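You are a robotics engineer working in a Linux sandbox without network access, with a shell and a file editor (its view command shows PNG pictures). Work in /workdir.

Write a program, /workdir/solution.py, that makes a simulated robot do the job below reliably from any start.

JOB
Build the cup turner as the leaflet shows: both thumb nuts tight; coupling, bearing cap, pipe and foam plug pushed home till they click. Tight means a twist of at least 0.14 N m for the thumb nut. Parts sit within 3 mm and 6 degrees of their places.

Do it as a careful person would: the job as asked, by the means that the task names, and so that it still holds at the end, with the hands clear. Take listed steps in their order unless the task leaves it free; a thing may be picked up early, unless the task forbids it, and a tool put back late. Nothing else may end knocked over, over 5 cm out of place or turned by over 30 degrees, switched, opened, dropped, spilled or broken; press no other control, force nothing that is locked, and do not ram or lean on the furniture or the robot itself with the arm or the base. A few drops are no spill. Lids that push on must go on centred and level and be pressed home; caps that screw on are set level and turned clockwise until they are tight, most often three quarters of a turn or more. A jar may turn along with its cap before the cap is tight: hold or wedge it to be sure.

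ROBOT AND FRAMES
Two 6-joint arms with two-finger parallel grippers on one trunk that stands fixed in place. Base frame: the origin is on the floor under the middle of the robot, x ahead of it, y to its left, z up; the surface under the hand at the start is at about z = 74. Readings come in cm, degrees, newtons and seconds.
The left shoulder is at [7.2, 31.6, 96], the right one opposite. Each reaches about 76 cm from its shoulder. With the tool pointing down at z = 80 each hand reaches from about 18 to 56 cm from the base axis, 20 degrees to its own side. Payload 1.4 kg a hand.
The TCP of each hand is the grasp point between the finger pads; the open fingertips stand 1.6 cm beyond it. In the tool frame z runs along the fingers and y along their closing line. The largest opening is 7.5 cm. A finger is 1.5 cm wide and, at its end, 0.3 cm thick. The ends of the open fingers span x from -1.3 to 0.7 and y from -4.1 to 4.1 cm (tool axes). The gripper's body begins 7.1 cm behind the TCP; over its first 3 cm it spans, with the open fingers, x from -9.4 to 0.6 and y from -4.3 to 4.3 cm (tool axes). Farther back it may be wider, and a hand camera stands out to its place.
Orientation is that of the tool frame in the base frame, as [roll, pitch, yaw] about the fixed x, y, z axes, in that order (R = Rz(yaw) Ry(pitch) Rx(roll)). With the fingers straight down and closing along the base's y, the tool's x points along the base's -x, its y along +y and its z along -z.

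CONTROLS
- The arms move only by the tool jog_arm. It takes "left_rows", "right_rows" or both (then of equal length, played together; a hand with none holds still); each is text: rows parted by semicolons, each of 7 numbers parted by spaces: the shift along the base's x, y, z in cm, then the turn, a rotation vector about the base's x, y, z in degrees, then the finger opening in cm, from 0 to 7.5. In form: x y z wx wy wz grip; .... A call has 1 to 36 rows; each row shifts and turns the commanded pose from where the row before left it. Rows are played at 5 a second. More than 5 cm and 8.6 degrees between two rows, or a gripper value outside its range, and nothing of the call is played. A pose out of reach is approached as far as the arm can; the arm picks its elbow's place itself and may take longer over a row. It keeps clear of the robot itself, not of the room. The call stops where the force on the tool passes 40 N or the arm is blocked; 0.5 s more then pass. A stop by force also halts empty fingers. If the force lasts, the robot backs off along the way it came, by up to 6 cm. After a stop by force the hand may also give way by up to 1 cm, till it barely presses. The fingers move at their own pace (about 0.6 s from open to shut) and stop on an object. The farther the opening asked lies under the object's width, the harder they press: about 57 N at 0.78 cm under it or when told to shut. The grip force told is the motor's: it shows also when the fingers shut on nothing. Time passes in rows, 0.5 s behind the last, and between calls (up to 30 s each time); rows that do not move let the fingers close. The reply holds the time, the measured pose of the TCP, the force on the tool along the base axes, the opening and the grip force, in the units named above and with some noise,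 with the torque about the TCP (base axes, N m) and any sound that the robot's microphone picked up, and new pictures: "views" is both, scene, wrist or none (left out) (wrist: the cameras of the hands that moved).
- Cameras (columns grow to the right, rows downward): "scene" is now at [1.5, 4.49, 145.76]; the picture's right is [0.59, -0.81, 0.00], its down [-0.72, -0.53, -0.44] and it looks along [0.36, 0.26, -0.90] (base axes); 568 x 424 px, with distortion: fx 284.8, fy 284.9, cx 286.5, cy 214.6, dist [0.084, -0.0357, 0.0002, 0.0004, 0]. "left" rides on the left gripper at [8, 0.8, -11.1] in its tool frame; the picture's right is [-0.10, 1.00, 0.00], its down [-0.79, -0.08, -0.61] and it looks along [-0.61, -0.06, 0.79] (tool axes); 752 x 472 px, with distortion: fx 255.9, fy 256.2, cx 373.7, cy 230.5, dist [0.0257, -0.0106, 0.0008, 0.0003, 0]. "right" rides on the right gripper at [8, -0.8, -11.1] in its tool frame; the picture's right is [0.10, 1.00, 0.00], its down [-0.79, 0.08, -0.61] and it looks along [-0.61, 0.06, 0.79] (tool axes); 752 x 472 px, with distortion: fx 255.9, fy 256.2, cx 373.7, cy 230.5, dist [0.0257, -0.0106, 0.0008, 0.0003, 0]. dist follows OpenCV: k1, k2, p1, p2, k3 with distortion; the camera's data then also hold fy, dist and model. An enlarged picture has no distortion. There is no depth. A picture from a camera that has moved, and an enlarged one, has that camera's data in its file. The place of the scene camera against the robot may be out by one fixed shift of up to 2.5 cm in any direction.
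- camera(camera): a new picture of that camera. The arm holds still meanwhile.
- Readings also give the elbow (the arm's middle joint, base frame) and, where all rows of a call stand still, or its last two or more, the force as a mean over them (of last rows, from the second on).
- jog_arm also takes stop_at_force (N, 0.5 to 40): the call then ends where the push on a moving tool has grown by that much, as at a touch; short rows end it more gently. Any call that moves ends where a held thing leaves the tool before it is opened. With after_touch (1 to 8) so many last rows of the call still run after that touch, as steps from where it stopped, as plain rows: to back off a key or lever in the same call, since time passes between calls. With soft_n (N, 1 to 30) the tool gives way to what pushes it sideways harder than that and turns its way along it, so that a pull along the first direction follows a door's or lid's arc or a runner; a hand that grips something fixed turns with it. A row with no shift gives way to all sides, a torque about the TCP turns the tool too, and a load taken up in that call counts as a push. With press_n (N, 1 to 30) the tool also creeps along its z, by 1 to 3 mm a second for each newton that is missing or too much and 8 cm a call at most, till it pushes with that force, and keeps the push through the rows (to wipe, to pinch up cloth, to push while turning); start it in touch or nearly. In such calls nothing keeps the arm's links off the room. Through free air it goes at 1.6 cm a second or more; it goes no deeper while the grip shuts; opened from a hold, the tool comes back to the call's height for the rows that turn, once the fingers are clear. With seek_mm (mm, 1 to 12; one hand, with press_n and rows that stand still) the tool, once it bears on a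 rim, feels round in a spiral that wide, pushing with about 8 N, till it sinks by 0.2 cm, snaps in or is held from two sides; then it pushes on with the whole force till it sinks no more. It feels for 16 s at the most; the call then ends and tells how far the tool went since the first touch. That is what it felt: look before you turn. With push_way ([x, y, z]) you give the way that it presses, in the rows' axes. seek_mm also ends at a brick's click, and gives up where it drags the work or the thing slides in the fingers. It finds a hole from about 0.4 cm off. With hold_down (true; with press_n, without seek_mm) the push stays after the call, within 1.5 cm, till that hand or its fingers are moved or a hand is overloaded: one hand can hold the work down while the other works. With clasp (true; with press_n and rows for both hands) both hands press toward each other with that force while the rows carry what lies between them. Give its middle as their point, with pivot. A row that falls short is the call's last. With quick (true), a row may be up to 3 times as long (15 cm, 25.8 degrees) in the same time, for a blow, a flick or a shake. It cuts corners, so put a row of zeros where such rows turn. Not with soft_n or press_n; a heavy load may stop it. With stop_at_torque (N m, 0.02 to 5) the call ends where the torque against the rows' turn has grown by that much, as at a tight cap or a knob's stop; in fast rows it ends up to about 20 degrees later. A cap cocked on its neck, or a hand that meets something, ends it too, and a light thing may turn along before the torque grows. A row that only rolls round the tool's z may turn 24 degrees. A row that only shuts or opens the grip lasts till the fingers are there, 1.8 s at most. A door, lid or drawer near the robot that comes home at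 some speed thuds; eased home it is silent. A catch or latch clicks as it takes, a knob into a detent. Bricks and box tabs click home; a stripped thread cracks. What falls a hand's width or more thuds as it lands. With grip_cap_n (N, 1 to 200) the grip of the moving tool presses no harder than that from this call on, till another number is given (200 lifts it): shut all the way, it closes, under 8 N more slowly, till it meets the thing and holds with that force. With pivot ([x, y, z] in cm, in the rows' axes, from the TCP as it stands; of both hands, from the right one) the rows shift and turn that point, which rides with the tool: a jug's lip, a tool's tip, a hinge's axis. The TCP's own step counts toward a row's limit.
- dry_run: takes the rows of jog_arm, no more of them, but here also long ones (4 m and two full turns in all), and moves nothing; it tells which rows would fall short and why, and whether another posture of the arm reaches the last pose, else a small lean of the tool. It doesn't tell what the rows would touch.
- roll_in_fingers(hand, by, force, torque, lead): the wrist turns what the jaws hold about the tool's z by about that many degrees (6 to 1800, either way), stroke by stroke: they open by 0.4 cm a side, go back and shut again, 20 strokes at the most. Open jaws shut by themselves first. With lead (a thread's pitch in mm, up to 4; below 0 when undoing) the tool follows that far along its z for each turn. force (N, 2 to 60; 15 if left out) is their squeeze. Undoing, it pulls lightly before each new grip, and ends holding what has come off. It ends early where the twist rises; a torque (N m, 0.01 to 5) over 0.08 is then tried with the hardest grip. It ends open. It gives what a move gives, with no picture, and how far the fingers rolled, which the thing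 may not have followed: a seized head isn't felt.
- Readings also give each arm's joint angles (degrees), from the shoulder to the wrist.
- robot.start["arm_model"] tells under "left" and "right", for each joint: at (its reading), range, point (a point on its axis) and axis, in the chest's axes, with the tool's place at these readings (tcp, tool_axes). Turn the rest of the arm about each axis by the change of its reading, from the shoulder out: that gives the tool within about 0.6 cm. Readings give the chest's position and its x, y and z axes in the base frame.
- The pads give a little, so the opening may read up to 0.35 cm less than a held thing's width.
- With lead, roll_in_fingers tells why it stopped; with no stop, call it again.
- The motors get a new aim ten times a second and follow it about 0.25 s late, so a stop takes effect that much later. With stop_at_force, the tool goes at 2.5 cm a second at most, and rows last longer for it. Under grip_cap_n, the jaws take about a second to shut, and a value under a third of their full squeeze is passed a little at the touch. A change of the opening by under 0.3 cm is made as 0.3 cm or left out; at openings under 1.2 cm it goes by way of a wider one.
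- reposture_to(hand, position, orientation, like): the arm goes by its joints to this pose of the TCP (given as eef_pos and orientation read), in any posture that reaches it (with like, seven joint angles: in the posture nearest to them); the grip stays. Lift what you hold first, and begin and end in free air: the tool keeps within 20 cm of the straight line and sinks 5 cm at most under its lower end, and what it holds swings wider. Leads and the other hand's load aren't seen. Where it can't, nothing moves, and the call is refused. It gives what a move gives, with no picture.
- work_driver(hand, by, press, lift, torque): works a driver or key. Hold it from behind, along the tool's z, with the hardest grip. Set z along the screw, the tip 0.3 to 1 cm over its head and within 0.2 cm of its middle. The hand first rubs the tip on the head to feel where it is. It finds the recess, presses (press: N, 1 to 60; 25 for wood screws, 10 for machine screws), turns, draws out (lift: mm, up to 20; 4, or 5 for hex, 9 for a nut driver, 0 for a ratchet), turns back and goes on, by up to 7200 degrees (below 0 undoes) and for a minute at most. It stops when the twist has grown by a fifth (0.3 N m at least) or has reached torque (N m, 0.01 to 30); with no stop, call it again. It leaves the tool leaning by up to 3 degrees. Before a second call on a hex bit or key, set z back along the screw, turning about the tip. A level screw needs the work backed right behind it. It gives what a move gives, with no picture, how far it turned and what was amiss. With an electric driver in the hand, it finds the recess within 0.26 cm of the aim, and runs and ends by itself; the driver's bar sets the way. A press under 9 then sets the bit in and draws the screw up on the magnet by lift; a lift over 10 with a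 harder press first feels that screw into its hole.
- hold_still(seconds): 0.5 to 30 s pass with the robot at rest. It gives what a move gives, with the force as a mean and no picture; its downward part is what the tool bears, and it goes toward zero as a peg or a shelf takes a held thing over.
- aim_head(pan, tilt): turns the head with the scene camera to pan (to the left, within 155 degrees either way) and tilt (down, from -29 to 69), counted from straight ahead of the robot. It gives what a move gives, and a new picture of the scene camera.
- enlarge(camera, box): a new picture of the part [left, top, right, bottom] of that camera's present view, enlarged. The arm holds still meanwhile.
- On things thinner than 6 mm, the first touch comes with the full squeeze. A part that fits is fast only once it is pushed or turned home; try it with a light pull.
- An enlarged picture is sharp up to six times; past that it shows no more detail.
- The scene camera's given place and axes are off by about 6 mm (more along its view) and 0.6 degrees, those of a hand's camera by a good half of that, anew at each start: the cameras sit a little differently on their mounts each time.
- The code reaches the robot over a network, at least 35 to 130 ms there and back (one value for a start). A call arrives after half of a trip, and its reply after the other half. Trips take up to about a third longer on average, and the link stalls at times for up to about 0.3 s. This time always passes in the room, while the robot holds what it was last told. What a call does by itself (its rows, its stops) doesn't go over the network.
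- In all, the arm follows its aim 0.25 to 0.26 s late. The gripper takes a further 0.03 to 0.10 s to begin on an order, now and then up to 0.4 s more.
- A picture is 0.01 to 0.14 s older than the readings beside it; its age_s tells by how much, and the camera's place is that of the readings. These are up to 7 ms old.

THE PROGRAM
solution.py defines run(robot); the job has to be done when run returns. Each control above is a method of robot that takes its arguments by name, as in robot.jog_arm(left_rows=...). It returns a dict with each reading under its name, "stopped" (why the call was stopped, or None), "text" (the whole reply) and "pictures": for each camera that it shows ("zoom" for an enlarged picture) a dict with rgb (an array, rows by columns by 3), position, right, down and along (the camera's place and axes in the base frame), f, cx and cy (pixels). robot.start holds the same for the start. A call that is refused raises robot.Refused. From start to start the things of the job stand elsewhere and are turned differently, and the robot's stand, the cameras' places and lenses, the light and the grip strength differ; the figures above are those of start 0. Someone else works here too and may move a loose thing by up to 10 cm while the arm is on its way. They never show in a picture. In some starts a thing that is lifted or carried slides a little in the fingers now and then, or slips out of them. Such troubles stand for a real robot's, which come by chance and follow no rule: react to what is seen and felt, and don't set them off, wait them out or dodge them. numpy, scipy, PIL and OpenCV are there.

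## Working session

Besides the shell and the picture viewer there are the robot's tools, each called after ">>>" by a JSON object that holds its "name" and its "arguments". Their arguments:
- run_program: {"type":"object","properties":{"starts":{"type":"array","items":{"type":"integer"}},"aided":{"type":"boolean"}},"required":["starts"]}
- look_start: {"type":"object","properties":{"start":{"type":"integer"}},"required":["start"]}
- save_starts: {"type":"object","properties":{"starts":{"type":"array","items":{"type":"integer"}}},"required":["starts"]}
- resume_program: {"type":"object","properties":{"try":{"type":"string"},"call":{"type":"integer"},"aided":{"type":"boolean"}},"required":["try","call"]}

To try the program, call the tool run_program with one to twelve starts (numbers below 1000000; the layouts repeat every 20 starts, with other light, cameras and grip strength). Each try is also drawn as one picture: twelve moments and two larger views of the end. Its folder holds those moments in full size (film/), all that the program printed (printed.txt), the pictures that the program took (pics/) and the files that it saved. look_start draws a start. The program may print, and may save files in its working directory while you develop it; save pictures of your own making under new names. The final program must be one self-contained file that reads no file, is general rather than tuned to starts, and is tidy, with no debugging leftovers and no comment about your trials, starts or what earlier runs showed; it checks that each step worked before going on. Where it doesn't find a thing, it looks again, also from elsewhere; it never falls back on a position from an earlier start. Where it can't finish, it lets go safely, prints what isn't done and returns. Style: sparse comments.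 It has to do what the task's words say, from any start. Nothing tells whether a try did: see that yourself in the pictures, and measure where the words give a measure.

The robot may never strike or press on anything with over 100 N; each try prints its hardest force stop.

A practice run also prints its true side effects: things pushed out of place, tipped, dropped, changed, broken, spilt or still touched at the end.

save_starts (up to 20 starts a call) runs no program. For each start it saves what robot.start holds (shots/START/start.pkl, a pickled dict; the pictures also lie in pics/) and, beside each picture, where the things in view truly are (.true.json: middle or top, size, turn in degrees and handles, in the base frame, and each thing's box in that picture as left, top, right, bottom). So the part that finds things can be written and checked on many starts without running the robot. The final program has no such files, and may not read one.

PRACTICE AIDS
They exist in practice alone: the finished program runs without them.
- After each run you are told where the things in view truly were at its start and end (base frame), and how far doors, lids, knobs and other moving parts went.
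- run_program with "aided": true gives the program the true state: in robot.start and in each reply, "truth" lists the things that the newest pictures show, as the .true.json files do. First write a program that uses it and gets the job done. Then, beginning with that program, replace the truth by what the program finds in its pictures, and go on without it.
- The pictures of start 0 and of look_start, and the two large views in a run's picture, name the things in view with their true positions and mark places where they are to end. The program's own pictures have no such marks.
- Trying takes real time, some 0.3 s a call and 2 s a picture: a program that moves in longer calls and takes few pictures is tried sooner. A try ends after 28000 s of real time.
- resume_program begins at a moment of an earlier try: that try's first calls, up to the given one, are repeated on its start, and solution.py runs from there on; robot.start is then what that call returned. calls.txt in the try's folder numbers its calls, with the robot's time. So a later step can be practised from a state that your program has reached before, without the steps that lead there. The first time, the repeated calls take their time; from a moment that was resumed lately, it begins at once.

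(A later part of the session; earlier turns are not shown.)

```bash
cd /workdir; cat src/m_job.py; sed -n 1,140p src/hh_find.py
```

```text
# ---------------------------------------------------------------- the job

# The base is lifted by the rib between its middle slot and its recess.
RIB = [Grip(pose((1.52, 0, 1.74 + 0.3 * abs(np.sin(lean * RAD))), rot(lean * X) @ rot(90 * Z) @ rot(180 * Y)) @ flip
            @ pose(-TIP * Z), 2.76, abs(lean) / 6, 3.7) for lean in (0, -12, 12, -24, 24) for flip in HALF_TURN]
FOOT = balls([(x, y, 1) for x in np.linspace(-15, 15, 21) for y in np.linspace(-6, 6, 9)], 0)
WEIGHT = 4  # of the base, in N


def awkward(T):
    """How badly poses of the base suit the arms: it is best across the robot, with the motor's end on the left."""
    yaw = wrap(np.arctan2(T[..., 1, 0], T[..., 0, 0]) / RAD + 90)
    x, y = T[..., 0, 3], T[..., 1, 3]
    stretch = np.maximum(np.hypot(x - 6, y + 19) - 55.5, 0)
    return np.abs(yaw) / 8 + ((x - 36) / 6) ** 2 + ((y - 16) / 14) ** 2 + stretch ** 2


def flights(start, end, clutter):
    """Ways to carry the base over the clutter from one level pose to another, the lowest first."""
    step = gap(start, end)
    for height, yaw in itertools.product((1.5, 3, 5, 8), (step[5], step[5] - 360 * np.sign(step[5]))):
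        shares = np.linspace(0, 1, int(abs(yaw) / 4.5 + norm(step[:3])) + 2)
        level = [nudged(start, np.r_[k * step[:3] + height * Z, 0, 0, k * yaw]) for k in shares]
        if all(clutter.clearance(moved(shifted(T, -1.5 * Z), FOOT)) > 0.7 for T in level):
            rises = np.arange(0.3, height, 0.3)
            yield np.array([shifted(start, h * Z) for h in rises] + level + [shifted(end, h * Z) for h in rises[::-1]])


class Builder(Pusher):
    def __init__(self, robot):
        super().__init__(robot)
        self.base, self.done = self.things['base'], []

    def strays(self):
        return [part for part in self.known() if part.name in SEATS and part.name not in HOLDERS]

    def flight(self, arm, grip, T):
        """The poses by which an arm with that grip can carry the base to T, if it can."""
        room, hand = self.room(arm, (self.base, self.other(arm))), arm.hand_balls(grip.opening)
        for poses in flights(self.flat(self.base.T), T, Solids(self.clutter((self.base,)))):
            q = arm.readings_for(poses @ grip.T)
            if (arm.ease(poses @ grip.T).min() > 5 - 2 * bool(arm.held) and np.abs(np.diff(q, axis=0)).max() < 20
                    and all(self.clearance(arm, room, p, hand) > 0.8 - 0.3 * bool(arm.held) for p in q[::3])):
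                return poses

    def flat(self, T):
        return pose((*T[:2, 3], self.table.T[2, 3]), rot(heading(T[:3, 0]) * Z))

    def base_move(self):
        """A better place for the base, with the arm and grip that can bring it there."""
        (low, high), now, clutter = self.span(), self.flat(self.base.T), Solids(self.clutter((self.base,)))
        limit = awkward(now) - 1 if clutter.clearance(moved(now, FOOT)) > 0.1 else np.inf
        if limit < 1.5:
            return None
        spots = [(x, y, now[2, 3]) for x in np.arange(self.front() + 7, 50, 1.5) for y in np.arange(low + 38, high - 38, 0.7)]
        places = shifted(np.repeat(about(2, np.r_[-120:-60:5, -60:240:15])[:, None], len(spots), 1), spots).reshape(-1, 4, 4)
        places = np.array([now] + [T for T in places[awkward(places) < limit] if moved(T, FOOT)[:, 0].min() > self.front() - 2])
        gaps = np.array([clutter.clearance(moved(T, FOOT), 2.5) for T in places])
        costs = awkward(places) + np.where(gaps > 1, 2.5 - gaps, np.inf)
        for part in self.strays():
            costs += 3 * np.exp(-(norm((places @ pose((-11.5, 0, 0)) - part.T)[:, :3, 3], axis=1) / 10) ** 2)
        options = []
        for arm, grip in itertools.product(self.arms, RIB):
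            ease = np.minimum(arm.ease(places @ grip.T), arm.ease(places @ grip.T @ BACK_OFF))
            extra = grip.cost + self.whim * self.belief.random.random()
            options += [(cost + extra, arm, grip, T) for cost, T, e in list(zip(costs, places, ease))[1:]
                        if cost < np.inf and min(e, ease[0]) > 5]
        options.sort(key=lambda option: option[0])
        return next((option[1:] for option in options if self.flight(*option[1:]) is not None), None)

    def drop_base(self, arm):
        """Lowers the base onto the table and lets go of it."""
        with contextlib.suppress(Trouble):
            self.feed(arm, shifted(self.flat(self.base.T), -0.1 * Z) @ inv(self.base.local), 0 * Z)
        self.let_go(arm, RIB[0].opening)
        self.deposit(self.base, self.table, self.flat(self.base.T), (0.5, 0.5, 0.03, 0.2, 0.2, 3), arm)
        self.leave(arm)

    def place_base(self):
        """Turns and shifts the base, if need be, till both hands can work on it."""
        base = self.base
        for _ in range(5):
            self.locate(base)
            move = self.base_move()
            say('base', base.T[:2, 3], heading(base.T[:3, 0]), awkward(base.T), move and (move[0].side, move[1].cost, move[2][:2, 3], heading(move[2][:3, 0])))
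            if not move:
                return
            arm, grip, T = move
            self.park(self.other(arm))
            self.take(arm, base, grip)
            poses = self.flight(arm, grip, T)
            if poses is not None:
                tools, borne = poses @ inv(base.local), np.clip(2 * (poses[:, 2, 3:] - T[2, 3]), 0, 1)
                q = arm.readings_for(tools)
                self.follow(arm, q + borne * arm.give(q, tools[:, :3, 3], WEIGHT * Z))
            self.drop_base(arm)
            self.expect(base, self.picture(arm.side))

    def fit(self, thing):
        """Does one step of the leaflet, going on from wherever the part is."""
        seat, arm, nut = SEATS[thing.name], None, 'nut' in thing.name
        loose = seat.force and thing.name != 'pipe'
        self.locate(self.base)
        if not self.clicked():
            self.locate(thing)
        stays = thing.fitted and (nut or loose and self.whim % 3 < 2 and thing.T[2, 2] > 0)
        if not (self.clicked() or stays):
            arm, twin, opening = self.fetch(thing, [self.right] if thing.name == 'pipe' else self.arms)
            self.insert(arm, thing, twin)
            if nut:
                arm = self.start_nut(arm, thing, opening)
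            elif thing.name in ('coupling', 'pipe'):
                self.press_held(arm, thing, opening)
            else:
                self.release(arm, thing, opening, seat.proud * (not self.clicked()))
        if nut:
            self.screw(arm, thing)
        elif seat.force and not self.clicked():
            self.press_loose(thing)
        if loose or not thing.known:
            self.put(thing, self.things[seat.host], self.seat(thing)[0], spread(0.1, 1.5))
        thing.fitted = True

    def recover(self):
        """Frees the hands after a mishap."""
        self.call('hold_still', seconds=1)
        for arm in self.arms:
            thing = arm.held
            if thing and (arm.opening < arm.hold - 0.6 or self.clicked()):
                self.put(thing, self.table, thing.T, spread(0, 0))
                arm.held, thing.known, thing.item = None, False, Item(thing.shape.mesh, thing)
                arm.exit = None if arm.exit is None else -4.5 * arm.T[:3, 2]
            if not arm.held and arm.order < arm.opening - 0.3:
                self.fingers(arm, arm.opening + 1, grip_cap_n=200)
        for arm in sorted(self.arms, key=lambda a: a.held is not None):
            with contextlib.suppress(Trouble):
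                self.drop_base(arm) if arm.held is self.base else self.leave(arm)

    def attempt(self, step, *arguments):
        for self.whim in range(6):
            try:
                return step(*arguments)
            except Trouble as trouble:
                say('TROUBLE', trouble)
                reason = trouble
                self.recover()
        raise reason

    def prepare(self):
        self.attempt(self.survey)
        checkpoint(self, 'surveyed')
        self.attempt(self.place_base)
        for part in self.strays():
            if norm((part.T - self.base.T)[:2, 3]) < 26:
                self.attempt(self.make_way, part)

    def build(self):
        for name in list(SEATS)[len(self.done):]:
            checkpoint(self, name)
            self.sounds = ''
            self.attempt(self.fit, self.things[name])
            self.done.append(name)
        checkpoint(self, 'built')
        with contextlib.suppress(Trouble):
            self.straighten()

    def lay_down(self, arm):
        """Puts a held part on a free spot, or else lowers it where it is."""
        thing = arm.held
        station = self.shelf(thing, [])(arm, thing, self.picks(arm, thing))
        _, place, grip = station.cheapest()
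        with contextlib.suppress(Trouble):
            if place is not None:
                self.put_down(arm, thing, station.places[place], grip.opening)
        if arm.held:
            room, rows, depth = self.room(arm), moved(arm.T, self.load(arm, arm.opening)), 0
            while depth < 30 and room.clearance(moved(pose(-depth * Z), rows)) > 0.4:
                depth += 0.3
            with contextlib.suppress(Trouble):
                self.slide(arm, shifted(arm.T, -depth * Z))
            self.let_go(arm, arm.width + 1)
            thing.known = False

    def retire(self):
        """Empties the hands and takes them away from the work."""
        for arm in self.arms:
            with contextlib.suppress(Trouble):
                if arm.held:
                    self.lay_down(arm)
                self.leave(arm)
        for arm in self.arms:
            with contextlib.suppress(Trouble):
                self.park(arm)


def run(robot):
    builder = Builder(robot)
    try:
        builder.prepare()
        builder.build()
    except Trouble as trouble:
        print(f'Stopped, as {trouble}. Not done:', ', '.join(list(SEATS)[len(builder.done):]))
    finally:
        builder.retire()


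# ---------------------------------------------------------------- finding things

# Range of hue, and the saturation from which it counts
HUES = {'wood': (28, 90, 0.22), 'brown': (26, 64, 0.3), 'gold': (26, 100, 0.22), 'red': (-12, 29, 0.45),
        'pink': (-58, -14, 0.14), 'green': (115, 165, 0.35), 'blue': (-178, -120, 0.4)}
PLAN = np.stack(np.meshgrid(np.arange(8, 80, 0.25), np.arange(-56, 96, 0.25), indexing='ij'), -1)
Find = namedtuple('Find', 'merit likeness support T state')


def paint(pic, colour):
    """How much each pixel looks like that colour; what is grey can only be told by its sharp edges."""
    light = pic.light - pic.node.cast
    a, b, value = light[..., 0] - light[..., 1], light[..., 1] - light[..., 2], light.mean(2)
    saturation = np.hypot(a, b)
    if colour in HUES:
        low, high, least = HUES[colour]
        off = np.abs(wrap(np.arctan2(b, a) / RAD - (low + high) / 2)) - (high - low) / 2
        return np.clip(0.5 - off / 10, 0, 1) * np.clip(2 * saturation / least - 1.3, 0, 1)
    if colour == 'print':
        bright = cv2.dilate(value, np.ones((9, 9), np.uint8))
        ink = np.minimum((bright - value) / 0.25, 1) * (bright > np.percentile(value, 65))
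        return np.minimum(2 * cv2.blur(ink, (9, 9)), 1)
    if colour == 'dark':
        return np.clip(np.percentile(value, 75) - value, 0, 0.9) / 0.7
    plain = cv2.erode(np.clip(2.5 - saturation / 0.14, 0, 1), np.ones((3, 3), np.uint8))
    return np.clip(np.abs(value - cv2.GaussianBlur(value, (0, 0), 1.5)) / 0.04 - 0.3, 0, 1) * plain


def outline(pic, item):
    corners = apply(inv(pic.node.T) @ item.node.T @ item.offset, item.mesh.corners)
    corners = corners[corners[:, 2] > 0.5]
    return cv2.convexHull(np.clip(pic.pixels(corners), -9999, 9999).round().astype(np.int32)) if len(corners) else None


def contrast_scores(colour, free, pixels, reach):
    """Mean of the colour map within an outline, less that just around it, for every shift of up to reach."""
    pixels = np.clip(pixels, -200, 950)
    rim = int(np.ptp(pixels, axis=0).max() / 14) + 2
    low = np.floor(pixels.min(0)).astype(int) - rim - 1
    size = np.ceil(pixels.max(0)).astype(int) + rim + 2 - low
    inner = np.zeros(size[::-1], np.float32)
    cv2.fillConvexPoly(inner, cv2.convexHull(np.round(pixels - low).astype(np.int32)), 1)
    outer = cv2.dilate(inner, np.ones((2 * rim + 1,) * 2, np.uint8)) - inner
    colour, free = (cv2.warpAffine(m, np.c_[np.eye(2), reach - low], tuple((size + 2 * reach).tolist()))
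                    for m in (colour, free))
    inside, around = (cv2.matchTemplate(colour * free, m, cv2.TM_CCORR)
                      / np.maximum(cv2.matchTemplate(free, m, cv2.TM_CCORR), 0.4 * m.sum()) for m in (inner, outer))
    return inside - around


class Finder(Mover):
    def top_of(self, support):
        return support.T[2, 3] + (0 if support is self.table else support.shape.top)

    def under(self, thing, point, margin):
        """What a thing at that point may lie on."""
        depths = {s: (s.shape.mesh.corners.max(0) - np.abs(apply(inv(s.T), point)))[:2].min()
                  for s in self.supports() if thing.name in SEATS}
        found = [support for support, depth in depths.items() if depth > -margin]
        return found + ([self.table] if max(depths.values(), default=-9) < margin else [])

    def free_pixels(self, thing, pic):
        """The pixels that nothing else accounts for."""
        free = np.ones(pic.rgb.shape[:2], np.float32)
        for item in self.items():
            hull = outline(pic, item)
            if item.node is not thing and hull is not None:
                if thing.name not in SEATS or item.node not in self.supports():
                    cv2.fillConvexPoly(free, hull, 0)
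                    cv2.polylines(free, [hull], True, 0, 3)
                elif thing.shape.colour == 'grey':
                    for x, y in Track(pic, item, [], 2).pixels.round().astype(int).tolist():
                        cv2.circle(free, (x, y), 4, 0, -1)
        return free

    def anchors(self, thing, pic, near=None):
        """Points where the thing may be, the likeliest first."""
        size, level = thing.shape.blob, self.table.T[2, 3] + thing.shape.level
        step = max(1, int(size / 2))
        plan = PLAN[::step, ::step]
        local = apply(inv(pic.node.T), np.dstack([plan, np.full(plan.shape[:2], level)]))
        pixels = pic.pixels(local).astype(np.float32)
        pixels[norm(local[..., :2], axis=2) > 1.8 * local[..., 2]] = -9
        free, colour, base = self.free_pixels(thing, pic), paint(pic, thing.shape.colour), self.things['base']
        hull = outline(pic, base.item) if base.known and thing is not base else None
        if hull is not None and thing.shape.colour in ('wood', 'brown', 'gold'):
            colour *= cv2.fillConvexPoly(np.ones_like(colour), hull, 0.3)
        free, colour = (cv2.remap(m, pixels, None, cv2.INTER_LINEAR) for m in (free, colour * free))
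        sigma = 4 * size / step
        narrow, wide = (cv2.GaussianBlur(colour, (0, 0), s) / np.maximum(cv2.GaussianBlur(free, (0, 0), s), 0.6)
                        for s in (0.5 * sigma, 1.5 * sigma))
        blob = (narrow - wide) * (3 if thing.shape.colour == 'grey' else 1)
        tops = (blob >= cv2.dilate(blob, np.ones((2 * int(sigma) + 1,) * 2, np.uint8))) & (blob > 0.08)
        tops &= self.in_bounds(thing, plan)
        if near is not None:
            blob *= 0.3 + 0.7 * np.exp(-(norm(plan - near[:2], axis=2) / 16) ** 2)
        return [np.r_[plan[tops][k], level] for k in np.argsort(-blob[tops])[:4] if blob[tops][k] > 0.3 * blob[tops].max()]

    def in_bounds(self, thing, points):
        low, high = self.span() if thing.name in SEATS else (-50, 85)
        front = self.front() - 6 if thing.name in SEATS else 12
        return (points[..., 1] > low) & (points[..., 1] < high) & (points[..., 0] > front) & (points[..., 0] < 78)

    def guesses(self, thing, pic, point, lies):
        """Poses near a point at which the thing's edges and colour show, the best few."""
        shape = thing.shape
        scale = pic.f[0] / apply(inv(pic.node.T), point)[2]
        shrink = max(1.0, shape.mesh.radius * scale / 26)
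        maps, reach = pic.edge_maps(shrink), int((0.7 * shape.blob + 0.5) * scale / shrink) + 2
        colour, free = (cv2.resize(m, maps[0].shape[::-1], interpolation=cv2.INTER_AREA)
                        for m in (paint(pic, shape.colour), self.free_pixels(thing, pic)))
        maps, floors = [m * (0.3 + 0.7 * free) for m in maps], [s.item for s in self.supports() if shape.sunk]
        pixel, found, kept = pic.project(point), [], []
        for support in self.under(thing, pic.on_level(pixel, self.table.T[2, 3] + 2.5), 2.5):
            top = self.top_of(support)
            for lie in lies:
                mark = apply(lie, shape.painted.mean(0))
                T = shifted(lie, pic.on_level(pixel, top + mark[2]) - mark)
                track = Track(pic, Item(shape.mesh, Node(local=T)), floors, 4 * shrink)
                if track.count < 8:
                    continue
                scores = shift_scores(maps, (track.pixels + 0.5) / shrink - 0.5, track.layers(), reach)
                if shape.colour != 'grey':
                    corners = (pic.project(apply(T, shape.painted)) + 0.5) / shrink - 0.5
                    scores += 0.3 * contrast_scores(colour, free, corners, reach)
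                score, shift = peak(scores)
                T = shifted(lie, pic.on_level(pixel + shift * shrink, top + mark[2]) - mark)
                if support in self.under(thing, T[:3, 3], 0.8):
                    found.append((score, support, T))
        found.sort(key=lambda f: -f[0])
        for score, support, T in found:
            if len(kept) < 7 and score > 0.6 * found[0][0] and not any(
                    s is support and norm((U - T)[:3, 3]) < 0.4 * shape.blob and shape.apart(T, U) < 25 for s, U in kept):
                kept.append((support, T))
        return kept

    def trials(self, thing, pic, guesses, teller=None):
        """Fits the thing to the picture from each guess, and lists the outcomes by merit; the belief stays as it is."""
```

```bash
cd /workdir; sed -n 140,333p src/hh_find.py; cat src/k_nut.py
```

```text
        """Fits the thing to the picture from each guess, and lists the outcomes by merit; the belief stays as it is."""
        shape, belief, loose = thing.shape, self.belief, 0.3 + 0.05 * thing.shape.mesh.radius
        colour, free = paint(pic, shape.colour), self.free_pixels(thing, pic)
        before, was, finds = belief.state(), (thing.parent, thing.known), []
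        for support, T in guesses:
            aslant = shape.slant(T) > 7
            sigma = (loose, loose, 0.5, 12, 12, 8) if aslant else (loose, loose, 0.08, 1, 1, 5)
            self.deposit(thing, support, T, sigma, teller or pic.node)
            reach = np.clip(0.12 * shape.mesh.radius * pic.f[0] / norm((T - pic.node.T)[:3, 3]), 5, 14)
            odds, count = agreement(belief.fit(pic, [thing.item], self.items(), reach))
            if aslant:
                sight = thing.T[:3, 3] - pic.node.T[:3, 3]
                T = shifted(thing.T, sight * (self.top_of(support) - thing.corners()[:, 2].min()) / sight[2])
                belief.restore(before)
                self.deposit(thing, support, T, (loose, loose, 0.15, 7, 7, 7), pic.node)
                odds, count = agreement(belief.fit(pic, [thing.item], self.items(), reach))
            whole = Track(pic, thing.item, [s.item for s in self.supports() if shape.sunk], clip=False).count
            if count > max(14, 0.4 * whole):
                contrast = contrast_scores(colour, free, pic.project(apply(thing.T, shape.painted)), 0)[0, 0]
                odds -= 0.07 * aslant
                likeness = odds + (0.3 if shape.colour in ('grey', 'print') else 0.5 * contrast)
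                finds.append(Find((odds - 0.3) * count, likeness, support, thing.T, belief.state()))
            belief.restore(before)
        thing.parent, thing.known = was
        return sorted(finds, key=lambda f: -f.merit)

    def adopt(self, thing, find):
        thing.parent, thing.known = find.support, True
        self.belief.restore(find.state)

    def zoom(self, camera, thing, point):
        return self.picture(camera, point + (1.1 * thing.shape.mesh.radius + 1) * CUBE * (1, 1, 0.3))

    def recognise(self, thing, camera, point):
        """Takes the thing to be where the camera shows it near the point, if it does."""
        shape, pic = thing.shape, self.zoom(camera, thing, point)
        enough = 0.72 if thing.name in SEATS and shape.colour != 'grey' else 0.85
        finds = self.trials(thing, pic, self.guesses(thing, pic, point, shape.lies))
        if thing.name in SEATS and 0 < enough - max((f.likeness for f in finds), default=0) < 0.15:
            finds = self.trials(thing, pic, self.guesses(thing, pic, point, shape.leans))
        say('   ', thing.name, point[:2], [(f.merit, f.likeness) for f in finds[:3]])
        best = next((f for f in finds if f.likeness > enough), None)
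        if best:
            self.adopt(thing, best)
            thing.doubtful = thing.name in SEATS or shape.colour == 'dark' and best.likeness < 1.1
        return best

    def find_in_holder(self, thing, camera, wide):
        kit, boards = HOLDERS[thing.name], self.boards()
        frames = [(board, board.kit[1]) for board in boards if board.kit and board.kit[0] is kit]
        frames = frames or [(board, flip) for board in boards if not board.kit for flip in HALF_TURN]
        for board, flip in frames:
            T, middle = board.T @ flip @ pose(kit[thing.name]), thing.shape.mesh.middle
            if thing.known or not self.in_view(camera, apply(T, middle), thing.shape.mesh.radius, 0.8):
                continue
            if board.kit or any(f.likeness > 0.6 for f in self.trials(thing, wide, [(board, T)], board)):
                turned = T @ pose(middle) @ HALF_TURN[1] @ pose(-middle)
                finds = self.trials(thing, self.zoom(camera, thing, T[:3, 3]), [(board, T), (board, turned)], board)
                say('   ', thing.name, 'holder', T[:2, 3], [(f.merit, f.likeness) for f in finds[:3]])
                best = max(finds, key=lambda f: f.likeness + 0.08 * f.T[:3, 0] @ T[:3, 0], default=None)
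                if best and best.likeness > (0.76 if board.kit else 0.85):
                    self.adopt(thing, best)
                    board.kit, board.doubtful = (kit, flip), False

    def scan(self, camera, things, near=None, anywhere=True, spurned=()):
        """Seeks the things in the camera's present view."""
        wide = self.picture(camera)
        self.register(wide)
        for thing in things:
            if thing.name in HOLDERS and not thing.known:
                self.find_in_holder(thing, camera, wide)
            if not thing.known and (anywhere or thing.name not in HOLDERS):
                for point in self.anchors(thing, wide, near):
                    fresh = all(shape is not thing.shape or norm((point - p)[:2]) > 2 for shape, p in spurned)
                    if fresh and self.recognise(thing, camera, point):
                        break

    def look_at(self, target, distance, slope, axis=Z, sights=(), point=None):
        """Brings a hand camera to see a thing or a point, along the axis if it can, and not along earlier sights."""
        point = target.middle() if point is None else point
        turns = (about(2, np.arange(-180, 180, 20))[:, None] @ about(1, 180 - np.arange(-15, 46, 15))).reshape(-1, 4, 4)
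        options = []
        for arm, far, off in itertools.product(self.arms, (1, 1.25, 1.6), (22, 33, 43)):
            ray = far * distance * (rot(-off * Y) @ Z)
            poses = shifted(turns, point - turns[:, :3, :3] @ (arm.camera.local[:3, 3] + ray))
            sight, ease, q = unit(turns[:, :3, :3] @ ray), arm.ease(poses), arm.readings_for(poses)
            cost = ((angle(sight, -Z) - slope) / 12) ** 2 + 6 * far + 12 / np.maximum(ease, 1)
            cost += norm(q - arm.q, axis=1) / 150 - 4 * np.abs(unit(sight * (1, 1, 0)) @ axis)
            for earlier in sights:
                cost += 6 * np.maximum(1 - angle(sight, earlier) / 60, 0)
            options += [(cost[k], arm, q[k], sight[k]) for k in np.flatnonzero(ease > 4) if not arm.held]
        rooms = {arm: self.room(arm, (self.other(arm),) * (not self.other(arm).held)) for arm in self.arms}
        screens = [thing.item for thing in self.known() if thing is not target] + [self.plate]
        screens += [item for arm in self.arms if arm.held for item in self.arm_items(arm)]
        for _, arm, q, sight in sorted(options, key=lambda option: option[0]):
            eye = arm.forward(arm.true(q)) @ arm.camera.local
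            covered = hidden(eye, screens, apply(inv(eye), point + 0.8 * (CUBE + Z))).mean() > 0.3
            if not covered and self.clearance(arm, rooms[arm], q, arm.hand_balls(WIDEST)) > 2.3:
                self.park(self.other(arm))
                self.travel(arm, q, WIDEST)
                return arm.side, sight
        raise Trouble('no camera can get a view')

    def rivals(self, thing, pic, point, earlier):
        """The ways in which the thing may lie, each with its merit over all pictures so far."""
        shape, rivals = thing.shape, []
        for merit, find in earlier:
            lie = pose((0, 0, find.T[2, 3] - self.top_of(find.support)), find.T[:3, :3])
            rivals += [(merit + f.merit, f) for f in self.trials(thing, pic, self.guesses(thing, pic, point, [lie]))[:1]]
        if not earlier:
            lies = [shape.lies, shape.leans] if thing.name in SEATS else [shape.lies]
            for find in self.trials(thing, pic, [g for ways in lies for g in self.guesses(thing, pic, point, ways)]):
                if find.likeness > 0.65 and all(shape.apart(find.T, f.T) > 12 for _, f in rivals):
                    rivals.append((find.merit, find))
        return sorted(rivals, key=lambda rival: -rival[0])[:4]

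    def inspect(self, thing):
        """Settles from close by how a loose thing lies; forgets it if it is not there."""
        shape, point = thing.shape, apply(thing.T, thing.shape.painted.mean(0))
        axis = thing.T[:3, 0 if thing.name in HOLDERS else 2] * (1, 1, 0)
        sights, rivals, best = [], [], None
        thing.doubtful = False
        while len(sights) < 2:
            thing.known = True
            camera, sight = self.look_at(thing, 21 + shape.mesh.radius, 45, axis, sights)
            sights.append(sight)
            thing.known = False
            wide = self.picture(camera)
            self.register(wide)
            near = [p for p in self.anchors(thing, wide, point) if norm(np.cross(p - point, sight)) < 2.5]
            aim = near[0] if near and shape.colour != 'grey' else point
            pic = self.zoom(camera, thing, aim)
            spy('inspect', self, thing, pic, aim)
            rivals = self.rivals(thing, pic, aim, rivals)
            say('    inspect', thing.name, sight, [(m, f.likeness, nm(f.support), int(angle(f.T[:3, 2], Z)), int(shape.slant(f.T))) for m, f in rivals])
            if rivals:
                merit, best = rivals[0]
                if best.likeness > 0.9 and all(m < 0.7 * merit for m, _ in rivals[1:]):
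                    break
        if rivals and best.likeness > 0.76:
            self.adopt(thing, best)

    def outlooks(self, near):
        """Brings one camera after another to a new view of the work, and names it."""
        sights = {}
        for _ in range(3):
            low, high = self.span()
            middle = np.array([38, (low + high - 3) / 2, 76])
            spots = [board.T[:3, 3] for board in self.boards()] if len(self.boards()) > 1 else []
            spots += [middle + (dx, dy, 0) for dx in (-8, 10) for dy in (30, -30, 0)]
            for k, spot in enumerate([near] * (near is not None) + [None] + spots):
                if spot is None:
                    for arm in self.arms:
                        self.park(arm)
                    self.aim_head(middle)
                    yield 'scene'
                    continue
                try:
                    camera, sight = self.look_at(None, 36, 22 + 12 * len(sights.setdefault(k, [])), Z, sights[k], spot)
                except Trouble:
                    continue
                sights[k].append(sight)
                yield camera

    def confirm(self, thing):
        """Whether a thing that was found from afar is really there."""
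        if thing.known and thing.doubtful:
            try:
                self.inspect(thing)
            except Trouble:
                thing.known = True
        return thing.known

    def search(self, things, near=None, views=15):
        """Looks from one place after another till the things are found."""
        spurned = []
        for count, camera in enumerate(itertools.islice(self.outlooks(near), views)):
            say('outlook', count, camera, [nm(t) for t in things if not t.known])
            self.scan(camera, things, near, near is not None or count > 3, spurned)
            for thing in things:
                if thing.known and not self.confirm(thing) and count % 5 < 4:
                    spurned.append((thing.shape, thing.T[:3, 3]))
            if all(thing.known for thing in things):
                break

    def survey(self):
        """Finds the base, the boards and what stands on them, and takes note of the small parts that lie about."""
        things = list(self.things.values())
        self.scan('scene', things[:1])
        self.search([thing for thing in things if thing.name in HOLDERS or thing.name not in SEATS])
        for camera in itertools.islice(self.outlooks(None), 3):
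            self.scan(camera, things)
            if all(thing.known for thing in things):
                break


# ---------------------------------------------------------------- thumb nuts

PITCH, TIGHT = 0.1, 0.26  # cm for a turn, and the twist to aim at in N m


class Screwer(Handler):
    def over_nut(self, nut, yaws):
        """Tool poses that hold a nut from above."""
        host = self.things['motor upright'].T
        centre = host @ pose((*SEATS[nut.name].at[:2], nut.local[2, 3] + 1.38))
        return centre @ about(2, np.asarray(yaws) - heading(host[:3, 0])) @ turn(180 * Y)

    def swing(self, arm, nut):
        """The first and last yaw of the longest free stroke."""
        yaws, room, hand = np.arange(270, -271, -5), self.room(arm, (nut, self.other(arm))), arm.hand_balls(4.2)
        poses = self.over_nut(nut, yaws)
        free = [e > 7 and self.clearance(arm, room, q, hand[hand[:, 2] < -2]) > 0.5
                for e, q in zip(arm.ease(poses), arm.readings_for(poses))]
        runs = [[yaw for _, yaw in run] for good, run in itertools.groupby(zip(free, yaws), lambda p: p[0]) if good]
        run = max(runs, key=len, default=[0])
        return run[0], run[-1]

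    def regrip(self, nut):
        """Sets the open hand that can turn it the farthest round a nut on its stud."""
        arm = max(self.arms, key=lambda a: -np.diff(self.swing(a, nut)))
        first, last = self.swing(arm, nut)
        if first - last < 55:
            raise Trouble(f'there is no room to turn the {nut.name}')
        self.park(self.other(arm))
        self.travel(arm, self.over_nut(nut, first) @ BACK_OFF, 4.2)
        self.expect(nut, self.picture(arm.side))
        arm.exit = 4.5 * Z
        self.slide(arm, self.over_nut(nut, first) @ pose((0, 0, -1.2)))
        self.close_look(arm.side, nut.T[:3, 3], 3)
        self.settle(arm, self.over_nut(nut, first), 0.1)
        return arm

    def start_nut(self, arm, nut, opening):
        """Leaves a held nut on its stud; tells the arm if its hand can go on to turn it from where it is."""
        host, seat = self.things['motor upright'], SEATS[nut.name]
        askew = angle(arm.T[:3, 2], -Z) > 8 or norm(nut.local[:2, 3]) > 0.3
        if askew:
            self.release(arm, nut, opening, seat.proud)
        arm.held, arm.exit, nut.fitted = None, None if askew else 4.5 * Z, True
        self.put(nut, host, host.T @ pose(seat.at + seat.proud * Z), (0.03, 0.03, 0.08, 0.5, 0.5, 0))
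        if not askew and -np.diff(self.swing(arm, nut)) > 120:
            return arm
        self.fingers(arm, opening)
        self.leave(arm)

    def screw(self, arm, nut):
        """Runs a nut that stands on its stud down, and tightens it."""
        arm, seat = arm or self.regrip(nut), SEATS[nut.name]
        first, last = self.swing(arm, nut)

        def yaw():
            return (first + last) / 2 + wrap(heading(-arm.T[:3, 0]) - (first + last) / 2)

        def arc(to, step, press=0.0):
            poses = self.over_nut(nut, np.linspace(yaw(), to, int(abs(to - yaw()) / step) + 2)[1:])
            poses[:-1, 2, 3] += 0.3 * (not press)
            path = arm.readings_for(poses)
            return path + arm.give(path, nut.T[:3, 3], -press * Z)

        def tighten():
            self.fingers(arm, 0, grip_cap_n=200)
            aim, twists = yaw(), [0]
            while aim > last and (len(twists) < 12 or twists[-1] > 0.13):
                aim -= 5
                self.jog({arm: arm.aims(arc(aim, 20, 1.5))})
                twists.append(arm.moment[2])
                say('tighten', aim, yaw(), arm.moment)
                if np.mean(twists[-2:]) > TIGHT:
                    return True
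            return False

        seated = False
        for stroke in range(32):
            self.fingers(arm, 0, grip_cap_n=18)
            if not 1.6 < arm.opening < 2.5:
                raise Trouble(f'the fingers missed the {nut.name}')
            if not seated:
                before = yaw()
                seated = self.jog({arm: arm.aims(arc(last, 15, 2.5))}, quick=True, stop_at_torque=0.11)
                seated = seated or arm.moment[2] > 0.13
                nut.local[2, 3] = max(nut.local[2, 3] - PITCH * (before - yaw()) / 360, seat.at[2])
                say('stroke', stroke, seated, gap(self.over_nut(nut, yaw()), arm.T), arm.moment, arm.opening, nut.local[2, 3])
            if seated and yaw() > last + 45:
                if tighten():
                    break
                seated = False
            self.fingers(arm, 4.2)
            self.shake(arm, arc(first, 21), 4, quick=True)
            say('back', gap(self.over_nut(nut, yaw()), arm.T))
            if stroke % 5 == 2:
                self.belief.loosen(nut, 0.1 * np.eye(6)[2])
                self.close_look(arm.side, nut.T[:3, 3], 3)
        else:
            raise Trouble(f'the {nut.name} does not get tight')
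        self.fingers(arm, 4.2, grip_cap_n=200)
        self.leave(arm)
        self.belief.loosen(nut, 0.1 * np.eye(6)[2])
        self.close_look(arm.side, nut.T[:3, 3], 3)
        say(nut.name, 'sits', gap(pose(seat.at), nut.local))
```

```bash
cd /workdir; cat src/e_arm.py; cat dev/sec.sh; cat dev/ed.py
```

```text
# ---------------------------------------------------------------- the arms

LOW, HIGH = np.array([-148, -88, 2, -88, 2, -118]), np.array([173, 118, 165, 88, 178, 118])
TOOL, BACK_OFF = pose((4.4, 0, 16.64)), pose((0, 0, -4.5))
STIFFNESS = np.array([1.4, 1.4, 1.4, 0.18, 0.18, 0.18])  # N m for each degree that a joint is short of its aim
FRICTION = np.array([0.25, 0.8, 0.4, 0.55, 0.45, 0.35])
SLACK = np.array([0.05, 0.07, 0.09, 0.12, 0.14, 0.2])
WIDEST, TIP = 7.5, 1.52
TRUNK = Solids([block((-20, 16.8), (-43.7, 43.7), (78.4, 86.6)), rod(7, 60, 150)]
               + [rod(6.6, 80, 107, pose((6, y, 0))) for y in (-30, 30)])
# Cross-sections of a finger: z, x of the back edge, and y of the inner and outer face
FINGER = [(1.28, -0.45, -0.03, 0.24), (0.98, -0.75, -0.02, 0.37), (0.08, -1.77, 0.03, 0.53), (-1.12, -2.81, 0.1, 0.72),
          (-2.32, -3.86, 0.16, 1.19), (-3.92, -5.5, 0.24, 1.85), (-5, -9.2, 0.3, 2.28), (-5.52, -9.2, 0.33, 2.49),
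          (-6.3, -9.2, 0.37, 2.47)]


def finger(sign):
    rings = []
    for z, back, inner, outer in FINGER[::-1]:
        front = 0.52 if z > 1 else 0.63 - 0.01 * z
        rings.append(np.array([(back, inner, z), (front, inner, z), (front, outer, z), (back, outer, z)]))
    faces = [rings[0][::-1], rings[-1]]
    faces += [np.array([p[i - 1], p[i], q[i], q[i - 1]]) for p, q in zip(rings, rings[1:]) for i in range(4)]
    return Mesh([(face * (1, sign, 1))[::sign] for face in faces])


class Arm(Node):
    """The true pose of a TCP. Its unknowns are the joints' offsets, their sag, and their slack of the moment."""

    def __init__(self, robot, side, belief):
        super().__init__()
        self.robot, self.side, self.belief = robot, side, belief
        self.sign = s = -1 if side == 'left' else 1
        self.shoulder = np.array([6, -30 * s, 96])
        self.joints = [(self.shoulder, 2, s, 0), ((2, 0, 0), 1, 1, 0), ((0, 0, 26.4), 1, 1, 0),
                       ((-6, 0, 24.5), 1, 1, 0), ((0, 0, 7.4), 0, s, 90), ((0, 0, 0), 2, s, 0)]
        self.errors = np.r_[np.zeros(6), 0.5, 0.5, 0.3, np.zeros(6)]
        self.q = self.held = self.exit = None
        self.order = self.width = self.hold = WIDEST
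        belief.reset(self, np.r_[1.6, 1.6, 1.6, 2.5, 2.5, 3.2, 0.6, 0.6, 0.6, SLACK])
        self.read(robot.start)
        self.aim = self.q
        mount = camera_pose({'position': (8, -0.8 * s, -11.1), 'right': (0.098 * s, 0.995, 0),
                             'down': (-0.786, 0.0775 * s, -0.613), 'along': (-0.61, 0.06 * s, 0.79)})
        self.camera = Node(self, mount)
        belief.reset(self.camera, spread(0.32, 0.3))
        self.fingers = {k: finger(k) for k in (1, -1)}
        self.finger_balls = {k: balls(mesh.surface(1.3), 0.0) for k, mesh in self.fingers.items()}
        for rows in self.finger_balls.values():
            rows[:, 3] = np.clip(-0.06 * rows[:, 2], 0, None)
            rows[rows[:, 2] > 1.2, 2] = TIP
        self.body_blocks = [block((-9.5, 0.9), (-4.7, 4.7), (-9.3, -6.3)), rod(3.2, -21, -9, pose((-4.4, 0, 0))),
                            block((-2, 8), (-1.2, 1.2), (-15.5, -11.5))]
        self.body_blocks += carried([block((-1.6, 1.6), (-1.6, 1.6), (-3, 0))], mount)
        self.body = Mesh(box((-9.5, 0.9), (-4.9, 4.9), (-9.3, -6.35)), box((-7.4, -1.4), (-3, 3), (-21, -9)))
        self.body_balls = np.concatenate([
            balls(Mesh(box((-9.2, 0.6), (-4.4, 4.4), (-9, -6.6))).surface(2.6), 0.8),
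            balls([(-4.4, 0, z) for z in (-11, -14, -17)], 4.2), balls(apply(mount, [(0, 0, -1.3)]), 2.9),
            balls([(x, 0, -13.5) for x in (1, 3.5, 6)], 1.8)])
        # Links as (joint, from, to, radius)
        self.links = [(1, (0, 0, 8), (0, 0, 26.4), 5.5), (2, (-4, 0, 0), (-6, 0, 24.5), 4.8),
                      (3, (0, 0, 0), (0, 0, 7.4), 4.5), (3, (0, 0, 7.4), (-6.5, 0, 7.4), 4.2)]

    def frames(self, q):
        T, out = SAME, []
        for k, (offset, axis, sign, zero) in enumerate(self.joints):
            T = T @ shifted(about(axis, sign * (q[..., k] - zero)), offset)
            out.append(T)
        return out

    def forward(self, q):
        return self.frames(q)[-1] @ TOOL

    def inverse(self, T):
        """Joint angles for tool poses; not a number where the pose is too far."""
        wrist = T @ inv(TOOL)
        x, y, z = np.moveaxis(wrist[..., :3, 3] - self.shoulder, -1, 0)
        swing = np.arctan2(y, x) / RAD
        M = about(2, -swing) @ wrist
        pitch = np.arctan2(M[..., 0, 2], M[..., 2, 2]) % (2 * np.pi)
        u, v, forearm = np.hypot(x, y) - 2 - 7.4 * np.sin(pitch), z - 7.4 * np.cos(pitch), np.hypot(6, 24.5)
        cosine = (u * u + v * v - 26.4 ** 2 - forearm ** 2) / (2 * 26.4 * forearm)
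        bend = np.arccos(np.where(np.abs(cosine) < 1, cosine, np.nan))
        upper = (np.arctan2(u, v) - np.arctan2(forearm * np.sin(bend), 26.4 + forearm * np.cos(bend))) / RAD
        elbow = (bend + np.arctan2(6, 24.5)) / RAD
        return np.stack([self.sign * swing, upper, elbow, pitch / RAD - upper - elbow,
                         90 - self.sign * np.arcsin(np.clip(M[..., 1, 2], -1, 1)) / RAD,
                         self.sign * np.arctan2(M[..., 1, 0], M[..., 1, 1]) / RAD], -1)

    def error_slopes(self, q):
        """How the unknowns add to the joint readings; sag goes with each joint's lever."""
        levers = np.sin(np.cumsum(q[..., 1:4], -1) * RAD) * (1.0, 0.9, 0.7)
        S = np.tile(np.c_[np.eye(6), np.zeros((6, 3)), np.eye(6)], q.shape[:-1] + (1, 1))
        S[..., [1, 2, 3], [6, 7, 8]] = np.cumsum(levers[..., ::-1], -1)[..., ::-1] - (1.5, 0.9, 0.1)
        return S

    def true(self, q):
        return q + self.error_slopes(q) @ self.errors

    def readings_for(self, T):
        true = self.inverse(T)
        return true - self.error_slopes(true - self.errors[:6]) @ self.errors

    def ease(self, T):
        """How far the joints stay from their limits, and the elbow from being straight."""
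        q = self.readings_for(T)
        return np.nan_to_num(np.minimum(np.minimum(q - LOW, HIGH - q).min(-1), q[..., 2] - 26), nan=-99)

    def play(self, lost=False):
        return np.r_[np.full(6, 1.2 * lost), np.zeros(3), 2 * SLACK]

    def estimate(self):
        return self.errors

    def correct(self, estimate, step):
        self.errors = estimate + step
        self.local = self.forward(self.true(self.q))

    def twists(self):
        columns = []
        for T, (_, axis, sign, _) in zip(self.frames(self.true(self.q)), self.joints):
            columns.append(np.r_[np.cross(T[:3, 3], T[:3, axis]) * RAD, T[:3, axis]] * sign)
        return np.array(columns).T @ self.error_slopes(self.q)

    def read(self, reply):
        R = Rotation.from_euler('xyz', reply[self.side + '_orientation'], degrees=True).as_matrix()
        q = self.inverse(pose(reply[self.side + '_eef_pos'], R))
        if np.isnan(q).any():
            q = np.delete(reply[self.side + '_joint angles'], 2)
        keep = 1 if self.q is None else np.exp(-norm(q - self.q) / 25)
        self.belief.fade(self.slot[9:], keep, SLACK)
        self.q, self.opening = q, reply[self.side + '_gripper_width']
        self.force, self.moment = np.array(reply[self.side + '_ft_force']), np.array(reply[self.side + '_moment'])
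        self.correct(self.errors * np.r_[np.ones(9), np.full(6, keep)], 0)

    def finger_items(self):
        return [Item(mesh, self, pose((0, k * self.opening / 2, 0))) for k, mesh in self.fingers.items()]

    def hand_balls(self, opening):
        fingers = [rows + (0, k * opening / 2, 0, 0) for k, rows in self.finger_balls.items()]
        return np.concatenate(fingers + [self.body_balls])

    def link_balls(self, q):
        frames = self.frames(q)
        return np.concatenate([balls(apply(frames[k], np.linspace(a, b, int(norm(np.subtract(a, b)) / 5) + 2)), r)
                               for k, a, b, r in self.links])

    def hand_blocks(self, opening):
        hand, levels, half = list(self.body_blocks), (TIP, 1, 0.55, 0.1, -0.5, -1.1, -2.3, -3.9, -6.3), opening / 2
        zs, backs, _, outers = np.array(FINGER[::-1]).T
        for k, (upper, lower) in itertools.product((1, -1), zip(levels, levels[1:])):
            across = k * half, k * (half + np.interp(lower, zs, outers))
            hand.append(block((np.interp(lower, zs, backs), 0.65), across, (lower, upper)))
        return hand

    @functools.cache
    def outline(self, opening):
        return Solids(self.hand_blocks(opening))

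    def link_blocks(self, q):
        frames = self.frames(q)
        return [rod(r - 0.7, -3, norm(np.subtract(b, a)) + 3, frames[k] @ pose(a, between(Z, np.subtract(b, a))))
                for k, a, b, r in self.links]

    def blocks(self):
        return carried(self.hand_blocks(self.opening), self.T) + self.link_blocks(self.true(self.q))

    def line(self, T, pace=1.0, start=None):
        """Joint readings along a straight move to the pose T, in steps of about pace."""
        start = self.T if start is None else start
        step = gap(start, T)
        n = int(max(norm(step[:3]), norm(step[3:]) / 2.5) / pace) + 1
        return self.readings_for(np.array([nudged(start, step * (k + 1) / n) for k in range(n)]))

    def aims(self, path):
        """Commands for a path of joint readings, each joint led by its friction."""
        last, way, out = self.q, np.zeros(6), []
        for q in path:
            moves = np.abs(q - last) > 0.15
            way = np.where(moves, np.sign(q - last), way)
            last = np.where(moves, q, last)
            out.append(q + way * FRICTION)
        return out

    def give(self, q, point, force):
        """How far the aims have to lie beyond the joints for a push with that force at that point."""
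        torques = [sign * (T[..., :3, axis] * np.cross(point - T[..., :3, 3], force)).sum(-1) / 100
                   for T, (_, axis, sign, _) in zip(self.frames(q), self.joints)]
        return np.stack(torques, -1) / STIFFNESS

    def strides(self, start, aim, length):
        step = gap(self.forward(start), self.forward(aim)) / length
        return int(max(norm(step[:3]) / 4.6, norm(step[3:]) / 8)) + 1

    def rows(self, start, aim, count):
        poses = self.forward(np.linspace(start, aim, count + 1))
        return [' '.join(f'{v:.4f}' for v in (*gap(a, b), min(self.order, WIDEST))) for a, b in zip(poses, poses[1:])]
#!/bin/bash
# usage: sec.sh run from to [width] ; log lines between two call numbers, without picture lines unless P=1
awk -v A=$2 -v B=$3 -v W=${4:-170} -v P=${P:-0} '/^\[[0-9]+ /{ n=substr($1,2)+0; if (n>=A && n<=B && $0 !~ /CHECKPOINT (inspect|holes)|refit|solution.py|\] stroke|\] back|\] tighten/ && (P || $0 !~ / pic[0-9]+ /)) print substr($0,1,W) }' /workdir/runs/$1/log.txt | sed 's/; the commanded pose is now the measured one//; s/  */ /g'
def edit(p,*pairs):
    p='/workdir/'+p; s=open(p).read()
    for a,b in zip(pairs[::2],pairs[1::2]):
        assert s.count(a)==1,(p,a,s.count(a))
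        s=s.replace(a,b)
    open(p,'w').write(s)
def cut(p,a,b,new):
    p='/workdir/'+p; s=open(p).read(); i=s.index(a); j=s.index(b,i) if b else len(s)
    open(p,'w').write(s[:i]+new+s[j:])
```

```bash
cd /workdir; dev/sec.sh 057_start40 150 175 200 | head -40; echo ------; dev/sec.sh 057_start45 146 170 200 | head -40
```

```text
[150 391s] hold [ 0.16 -0.02 0.42 -1.48 -12.19 0.35] 0.00
[150 391s] ways drip tray target (1 0) ()
[150 391s] ways drip tray outlet (1 0) ((9.07 left False))
[152 407s] hold [-0. -0. -0. 0.22 0.02 0.05] 0.00
[158 417s] ways drip tray target (16 0) ((6.64 left False))
[160 427s] again False (tray leaflet)
[162 434s] again False (tray bar)
[162 434s] TROUBLE a pose is out of reach
[164 444s] ways drip tray target (0 0) ()
[164 444s] nudge drip tray left [-0. -7. 0.] [ 0.15 0.71 -0.69] 2.87
[166 448s] again True (B1 bar)
------
[147 379s] again False (n1 n2)
[147 379s] again False (n2)
[147 379s] hold [-0.03 0.03 -0.09 -0.63 0.28 0.81] 0.00
[149 387s] again False (n2)
[153 400s] try 0 [0. 0. 0.] 0.68
[154 403s] fed 0.12 [-1. -2. 2.7] [-0.26 -0.08 0.12]
[158 407s] drip tray sits [ 0.02 0.38 0.24 3.51 1.3 -0.04]
[158 407s] TROUBLE the drip tray does not sit right
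[159 410s] ways drip tray target (32 12) ((3.52 left False) (4.11 right False))
[163 429s] again False (n1)
[170 448s] gripped drip tray 5.60 5.49 [-0.03 0.1 -0.07 0.14 0.07 0.3 ]
```

```bash
cd /workdir; dev/sec.sh 057_start53 130 215 170 | head -90; echo ------; dev/sec.sh 057_start59 600 650 200 | head -50
```

```text
[133 280s] try 0 [0. 0. 0.] 1.82
[134 283s] fed 1.41 [ 1.2 -0.4 2.7] [0.19 0.18 1.41]
[137 290s] try 1 [-0.04 0.04 -0. ] 1.80
[138 293s] fed 1.42 [ 0.6 -0.8 2.4] [0.18 0.59 1.42]
[141 300s] try 2 [ 0.01 -0.08 0. ] 1.87
[142 303s] fed 1.40 [-0.2 -0.3 2.1] [0.12 0.31 1.4 ]
[143 305s] try 3 [0.06 0.08 0. ] 1.93
[144 309s] fed 1.42 [ 2.5 -0.3 4.4] [0.25 0.51 1.42]
[145 311s] try 4 [-0.11 -0.02 -0. ] 1.71
[146 314s] fed 1.15 [ 0.5 -0.2 -1. ] [-0.12 0.05 1.15]
[148 318s] try 5 [ 0.11 -0.07 0. ] 1.93
[149 322s] fed 1.39 [-0.3 1. 1.5] [ 0.24 -0.01 1.39]
[151 322s] hold [-0.01 0. -0.02 -0.02 -0.14 -0. ] 0.00
[154 332s] again False (tray)
[160 346s] try 6 [-0.04 0.14 -0. ] 1.57
[161 349s] fed 1.37 [ 1.3 -0.6 2.2] [0.03 0.64 1.37]
[163 353s] try 7 [-0.07 -0.14 -0. ] 1.80
[164 356s] fed 1.43 [-0.9 1.1 1.9] [-0.13 0.26 1.43]
[168 366s] try 8 [0.15 0.06 0. ] 1.77
[169 369s] fed 1.44 [ 1.1 -0.2 1.7] [0.31 0.42 1.44]
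[172 376s] try 9 [-0.16 0.07 -0. ] 1.65
[173 379s] fed 1.40 [1.1 0.2 0.2] [0.02 0.66 1.4 ]
[176 387s] try 10 [ 0.08 -0.17 0. ] 1.81
[177 390s] fed 1.40 [ 0.3 0.4 -0.4] [0.06 0.38 1.4 ]
[178 392s] try 11 [0.06 0.18 0. ] 1.75
[179 395s] fed 1.39 [ 0.1 -0.4 1.3] [0.13 0.8 1.39]
[181 396s] hold [-0.01 0. 0.01 0.03 -0.12 -0.04] 0.00
[188 409s] try 12 [-0.17 -0.1 -0. ] 1.72
[189 412s] fed 1.42 [ 2.2 -1.7 1. ] [-0.2 0.49 1.41]
[190 414s] try 13 [ 0.2 -0.04 0. ] 1.82
[191 417s] fed 1.45 [-3. 1.2 -0.9] [0.21 0.38 1.45]
[193 422s] try 14 [-0.12 0.18 -0. ] 1.88
[194 425s] fed 1.38 [ 0.6 -1.1 2.6] [0.02 0.51 1.38]
[196 430s] try 15 [-0.03 -0.22 -0. ] 1.75
[197 433s] fed 1.14 [-0.6 0.4 -0.5] [-0.05 -0.04 1.14]
[198 435s] try 16 [0.18 0.15 0. ] 1.85
[199 438s] fed 1.44 [-1.4 0.4 0.1] [0.32 0.33 1.44]
[202 445s] try 17 [-0.24 0.01 -0. ] 1.75
[203 448s] fed 1.35 [ 1.1 -0.5 1.1] [-0.01 0.49 1.35]
[203 448s] TROUBLE the pipe upright does not go in
[205 451s] ways pipe upright target (1 0) ((0.75 left False))
[208 460s] hold [-0.02 -0. 0.01 -0.01 -0.15 0.04] 0.00
[214 473s] try 0 [0. 0. 0.] 1.99
[215 476s] fed 1.80 [-0.4 0.4 3.1] [0. 0.36 1.8 ]
------
[603 1537s] again False (bar)
[603 1537s] ways bearing cap target (44 0) ((6.61 left False))
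[612 1558s] gripped bearing cap 1.20 1.07 [-0.11 0.07 -0.2 -0. 0.14 -0.05]
[613 1559s] lifted [ 3.3 0.6 -1. ] [-0.16 -0.01 0.62 0. 0.39 0.01]
[614 1561s] ways bearing cap target (1 0) ()
[614 1561s] ways bearing cap outlet (1 0) ((7.38 left False))
[616 1564s] again False (n1)
[616 1564s] hold [-0.19 -0.03 0.01 0.21 0.46 -0.26] 0.00
[622 1577s] TROUBLE no grip is found for the bearing cap
[623 1580s] ways bearing cap target (44 0) ((6.79 left False))
[632 1599s] gripped bearing cap 1.20 1.07 [-0.06 0. -0.01 0.08 0.4 0.08]
[633 1600s] lifted [-3.5 0.1 -0.9] [-0.31 -0.01 0.64 -0.18 0.56 0.01]
[634 1602s] ways bearing cap target (1 0) ((1.97 left False))
[640 1620s] weigh right [ 0.36 0.03 -0.38 1.16 1.14 0.4 ] (0.51 0.55)
[640 1620s] weigh right [ 0.36 0.01 -0.38 1.15 1.14 0.28] (0.50 0.56)
[640 1620s] weigh right [ 0.28 0.04 0.54 -0.24 -10.59 1.29] (0.49 0.15)
[640 1620s] weigh right [ 0.16 0.02 0.74 0.3 -11.51 1.2 ] (0.41 0.12)
[640 1620s] weigh right [ 0.43 -0. 1.76 -0.04 0.17 0.03] (0.32 0.27)
[640 1620s] weigh right [ 0.56 -0. 2.35 -0.04 0.16 0.03] (0.35 0.27)
[640 1620s] weigh right [ 0.69 -0. 2.93 -0.04 0.17 0.03] (0.25 0.24)
[640 1620s] hold [ 0.36 0.01 -0.38 1.13 1.16 0.25] -0.03
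[640 1620s] ways bearing cap target (1 0) ()
[640 1620s] ways bearing cap outlet (1 0) ((8.36 left False))
[642 1650s] hold [-0.04 -0. 0. -0.12 0.33 -0.36] -0.03
[648 1661s] ways bearing cap target (24 0) ((6.30 left False))
```

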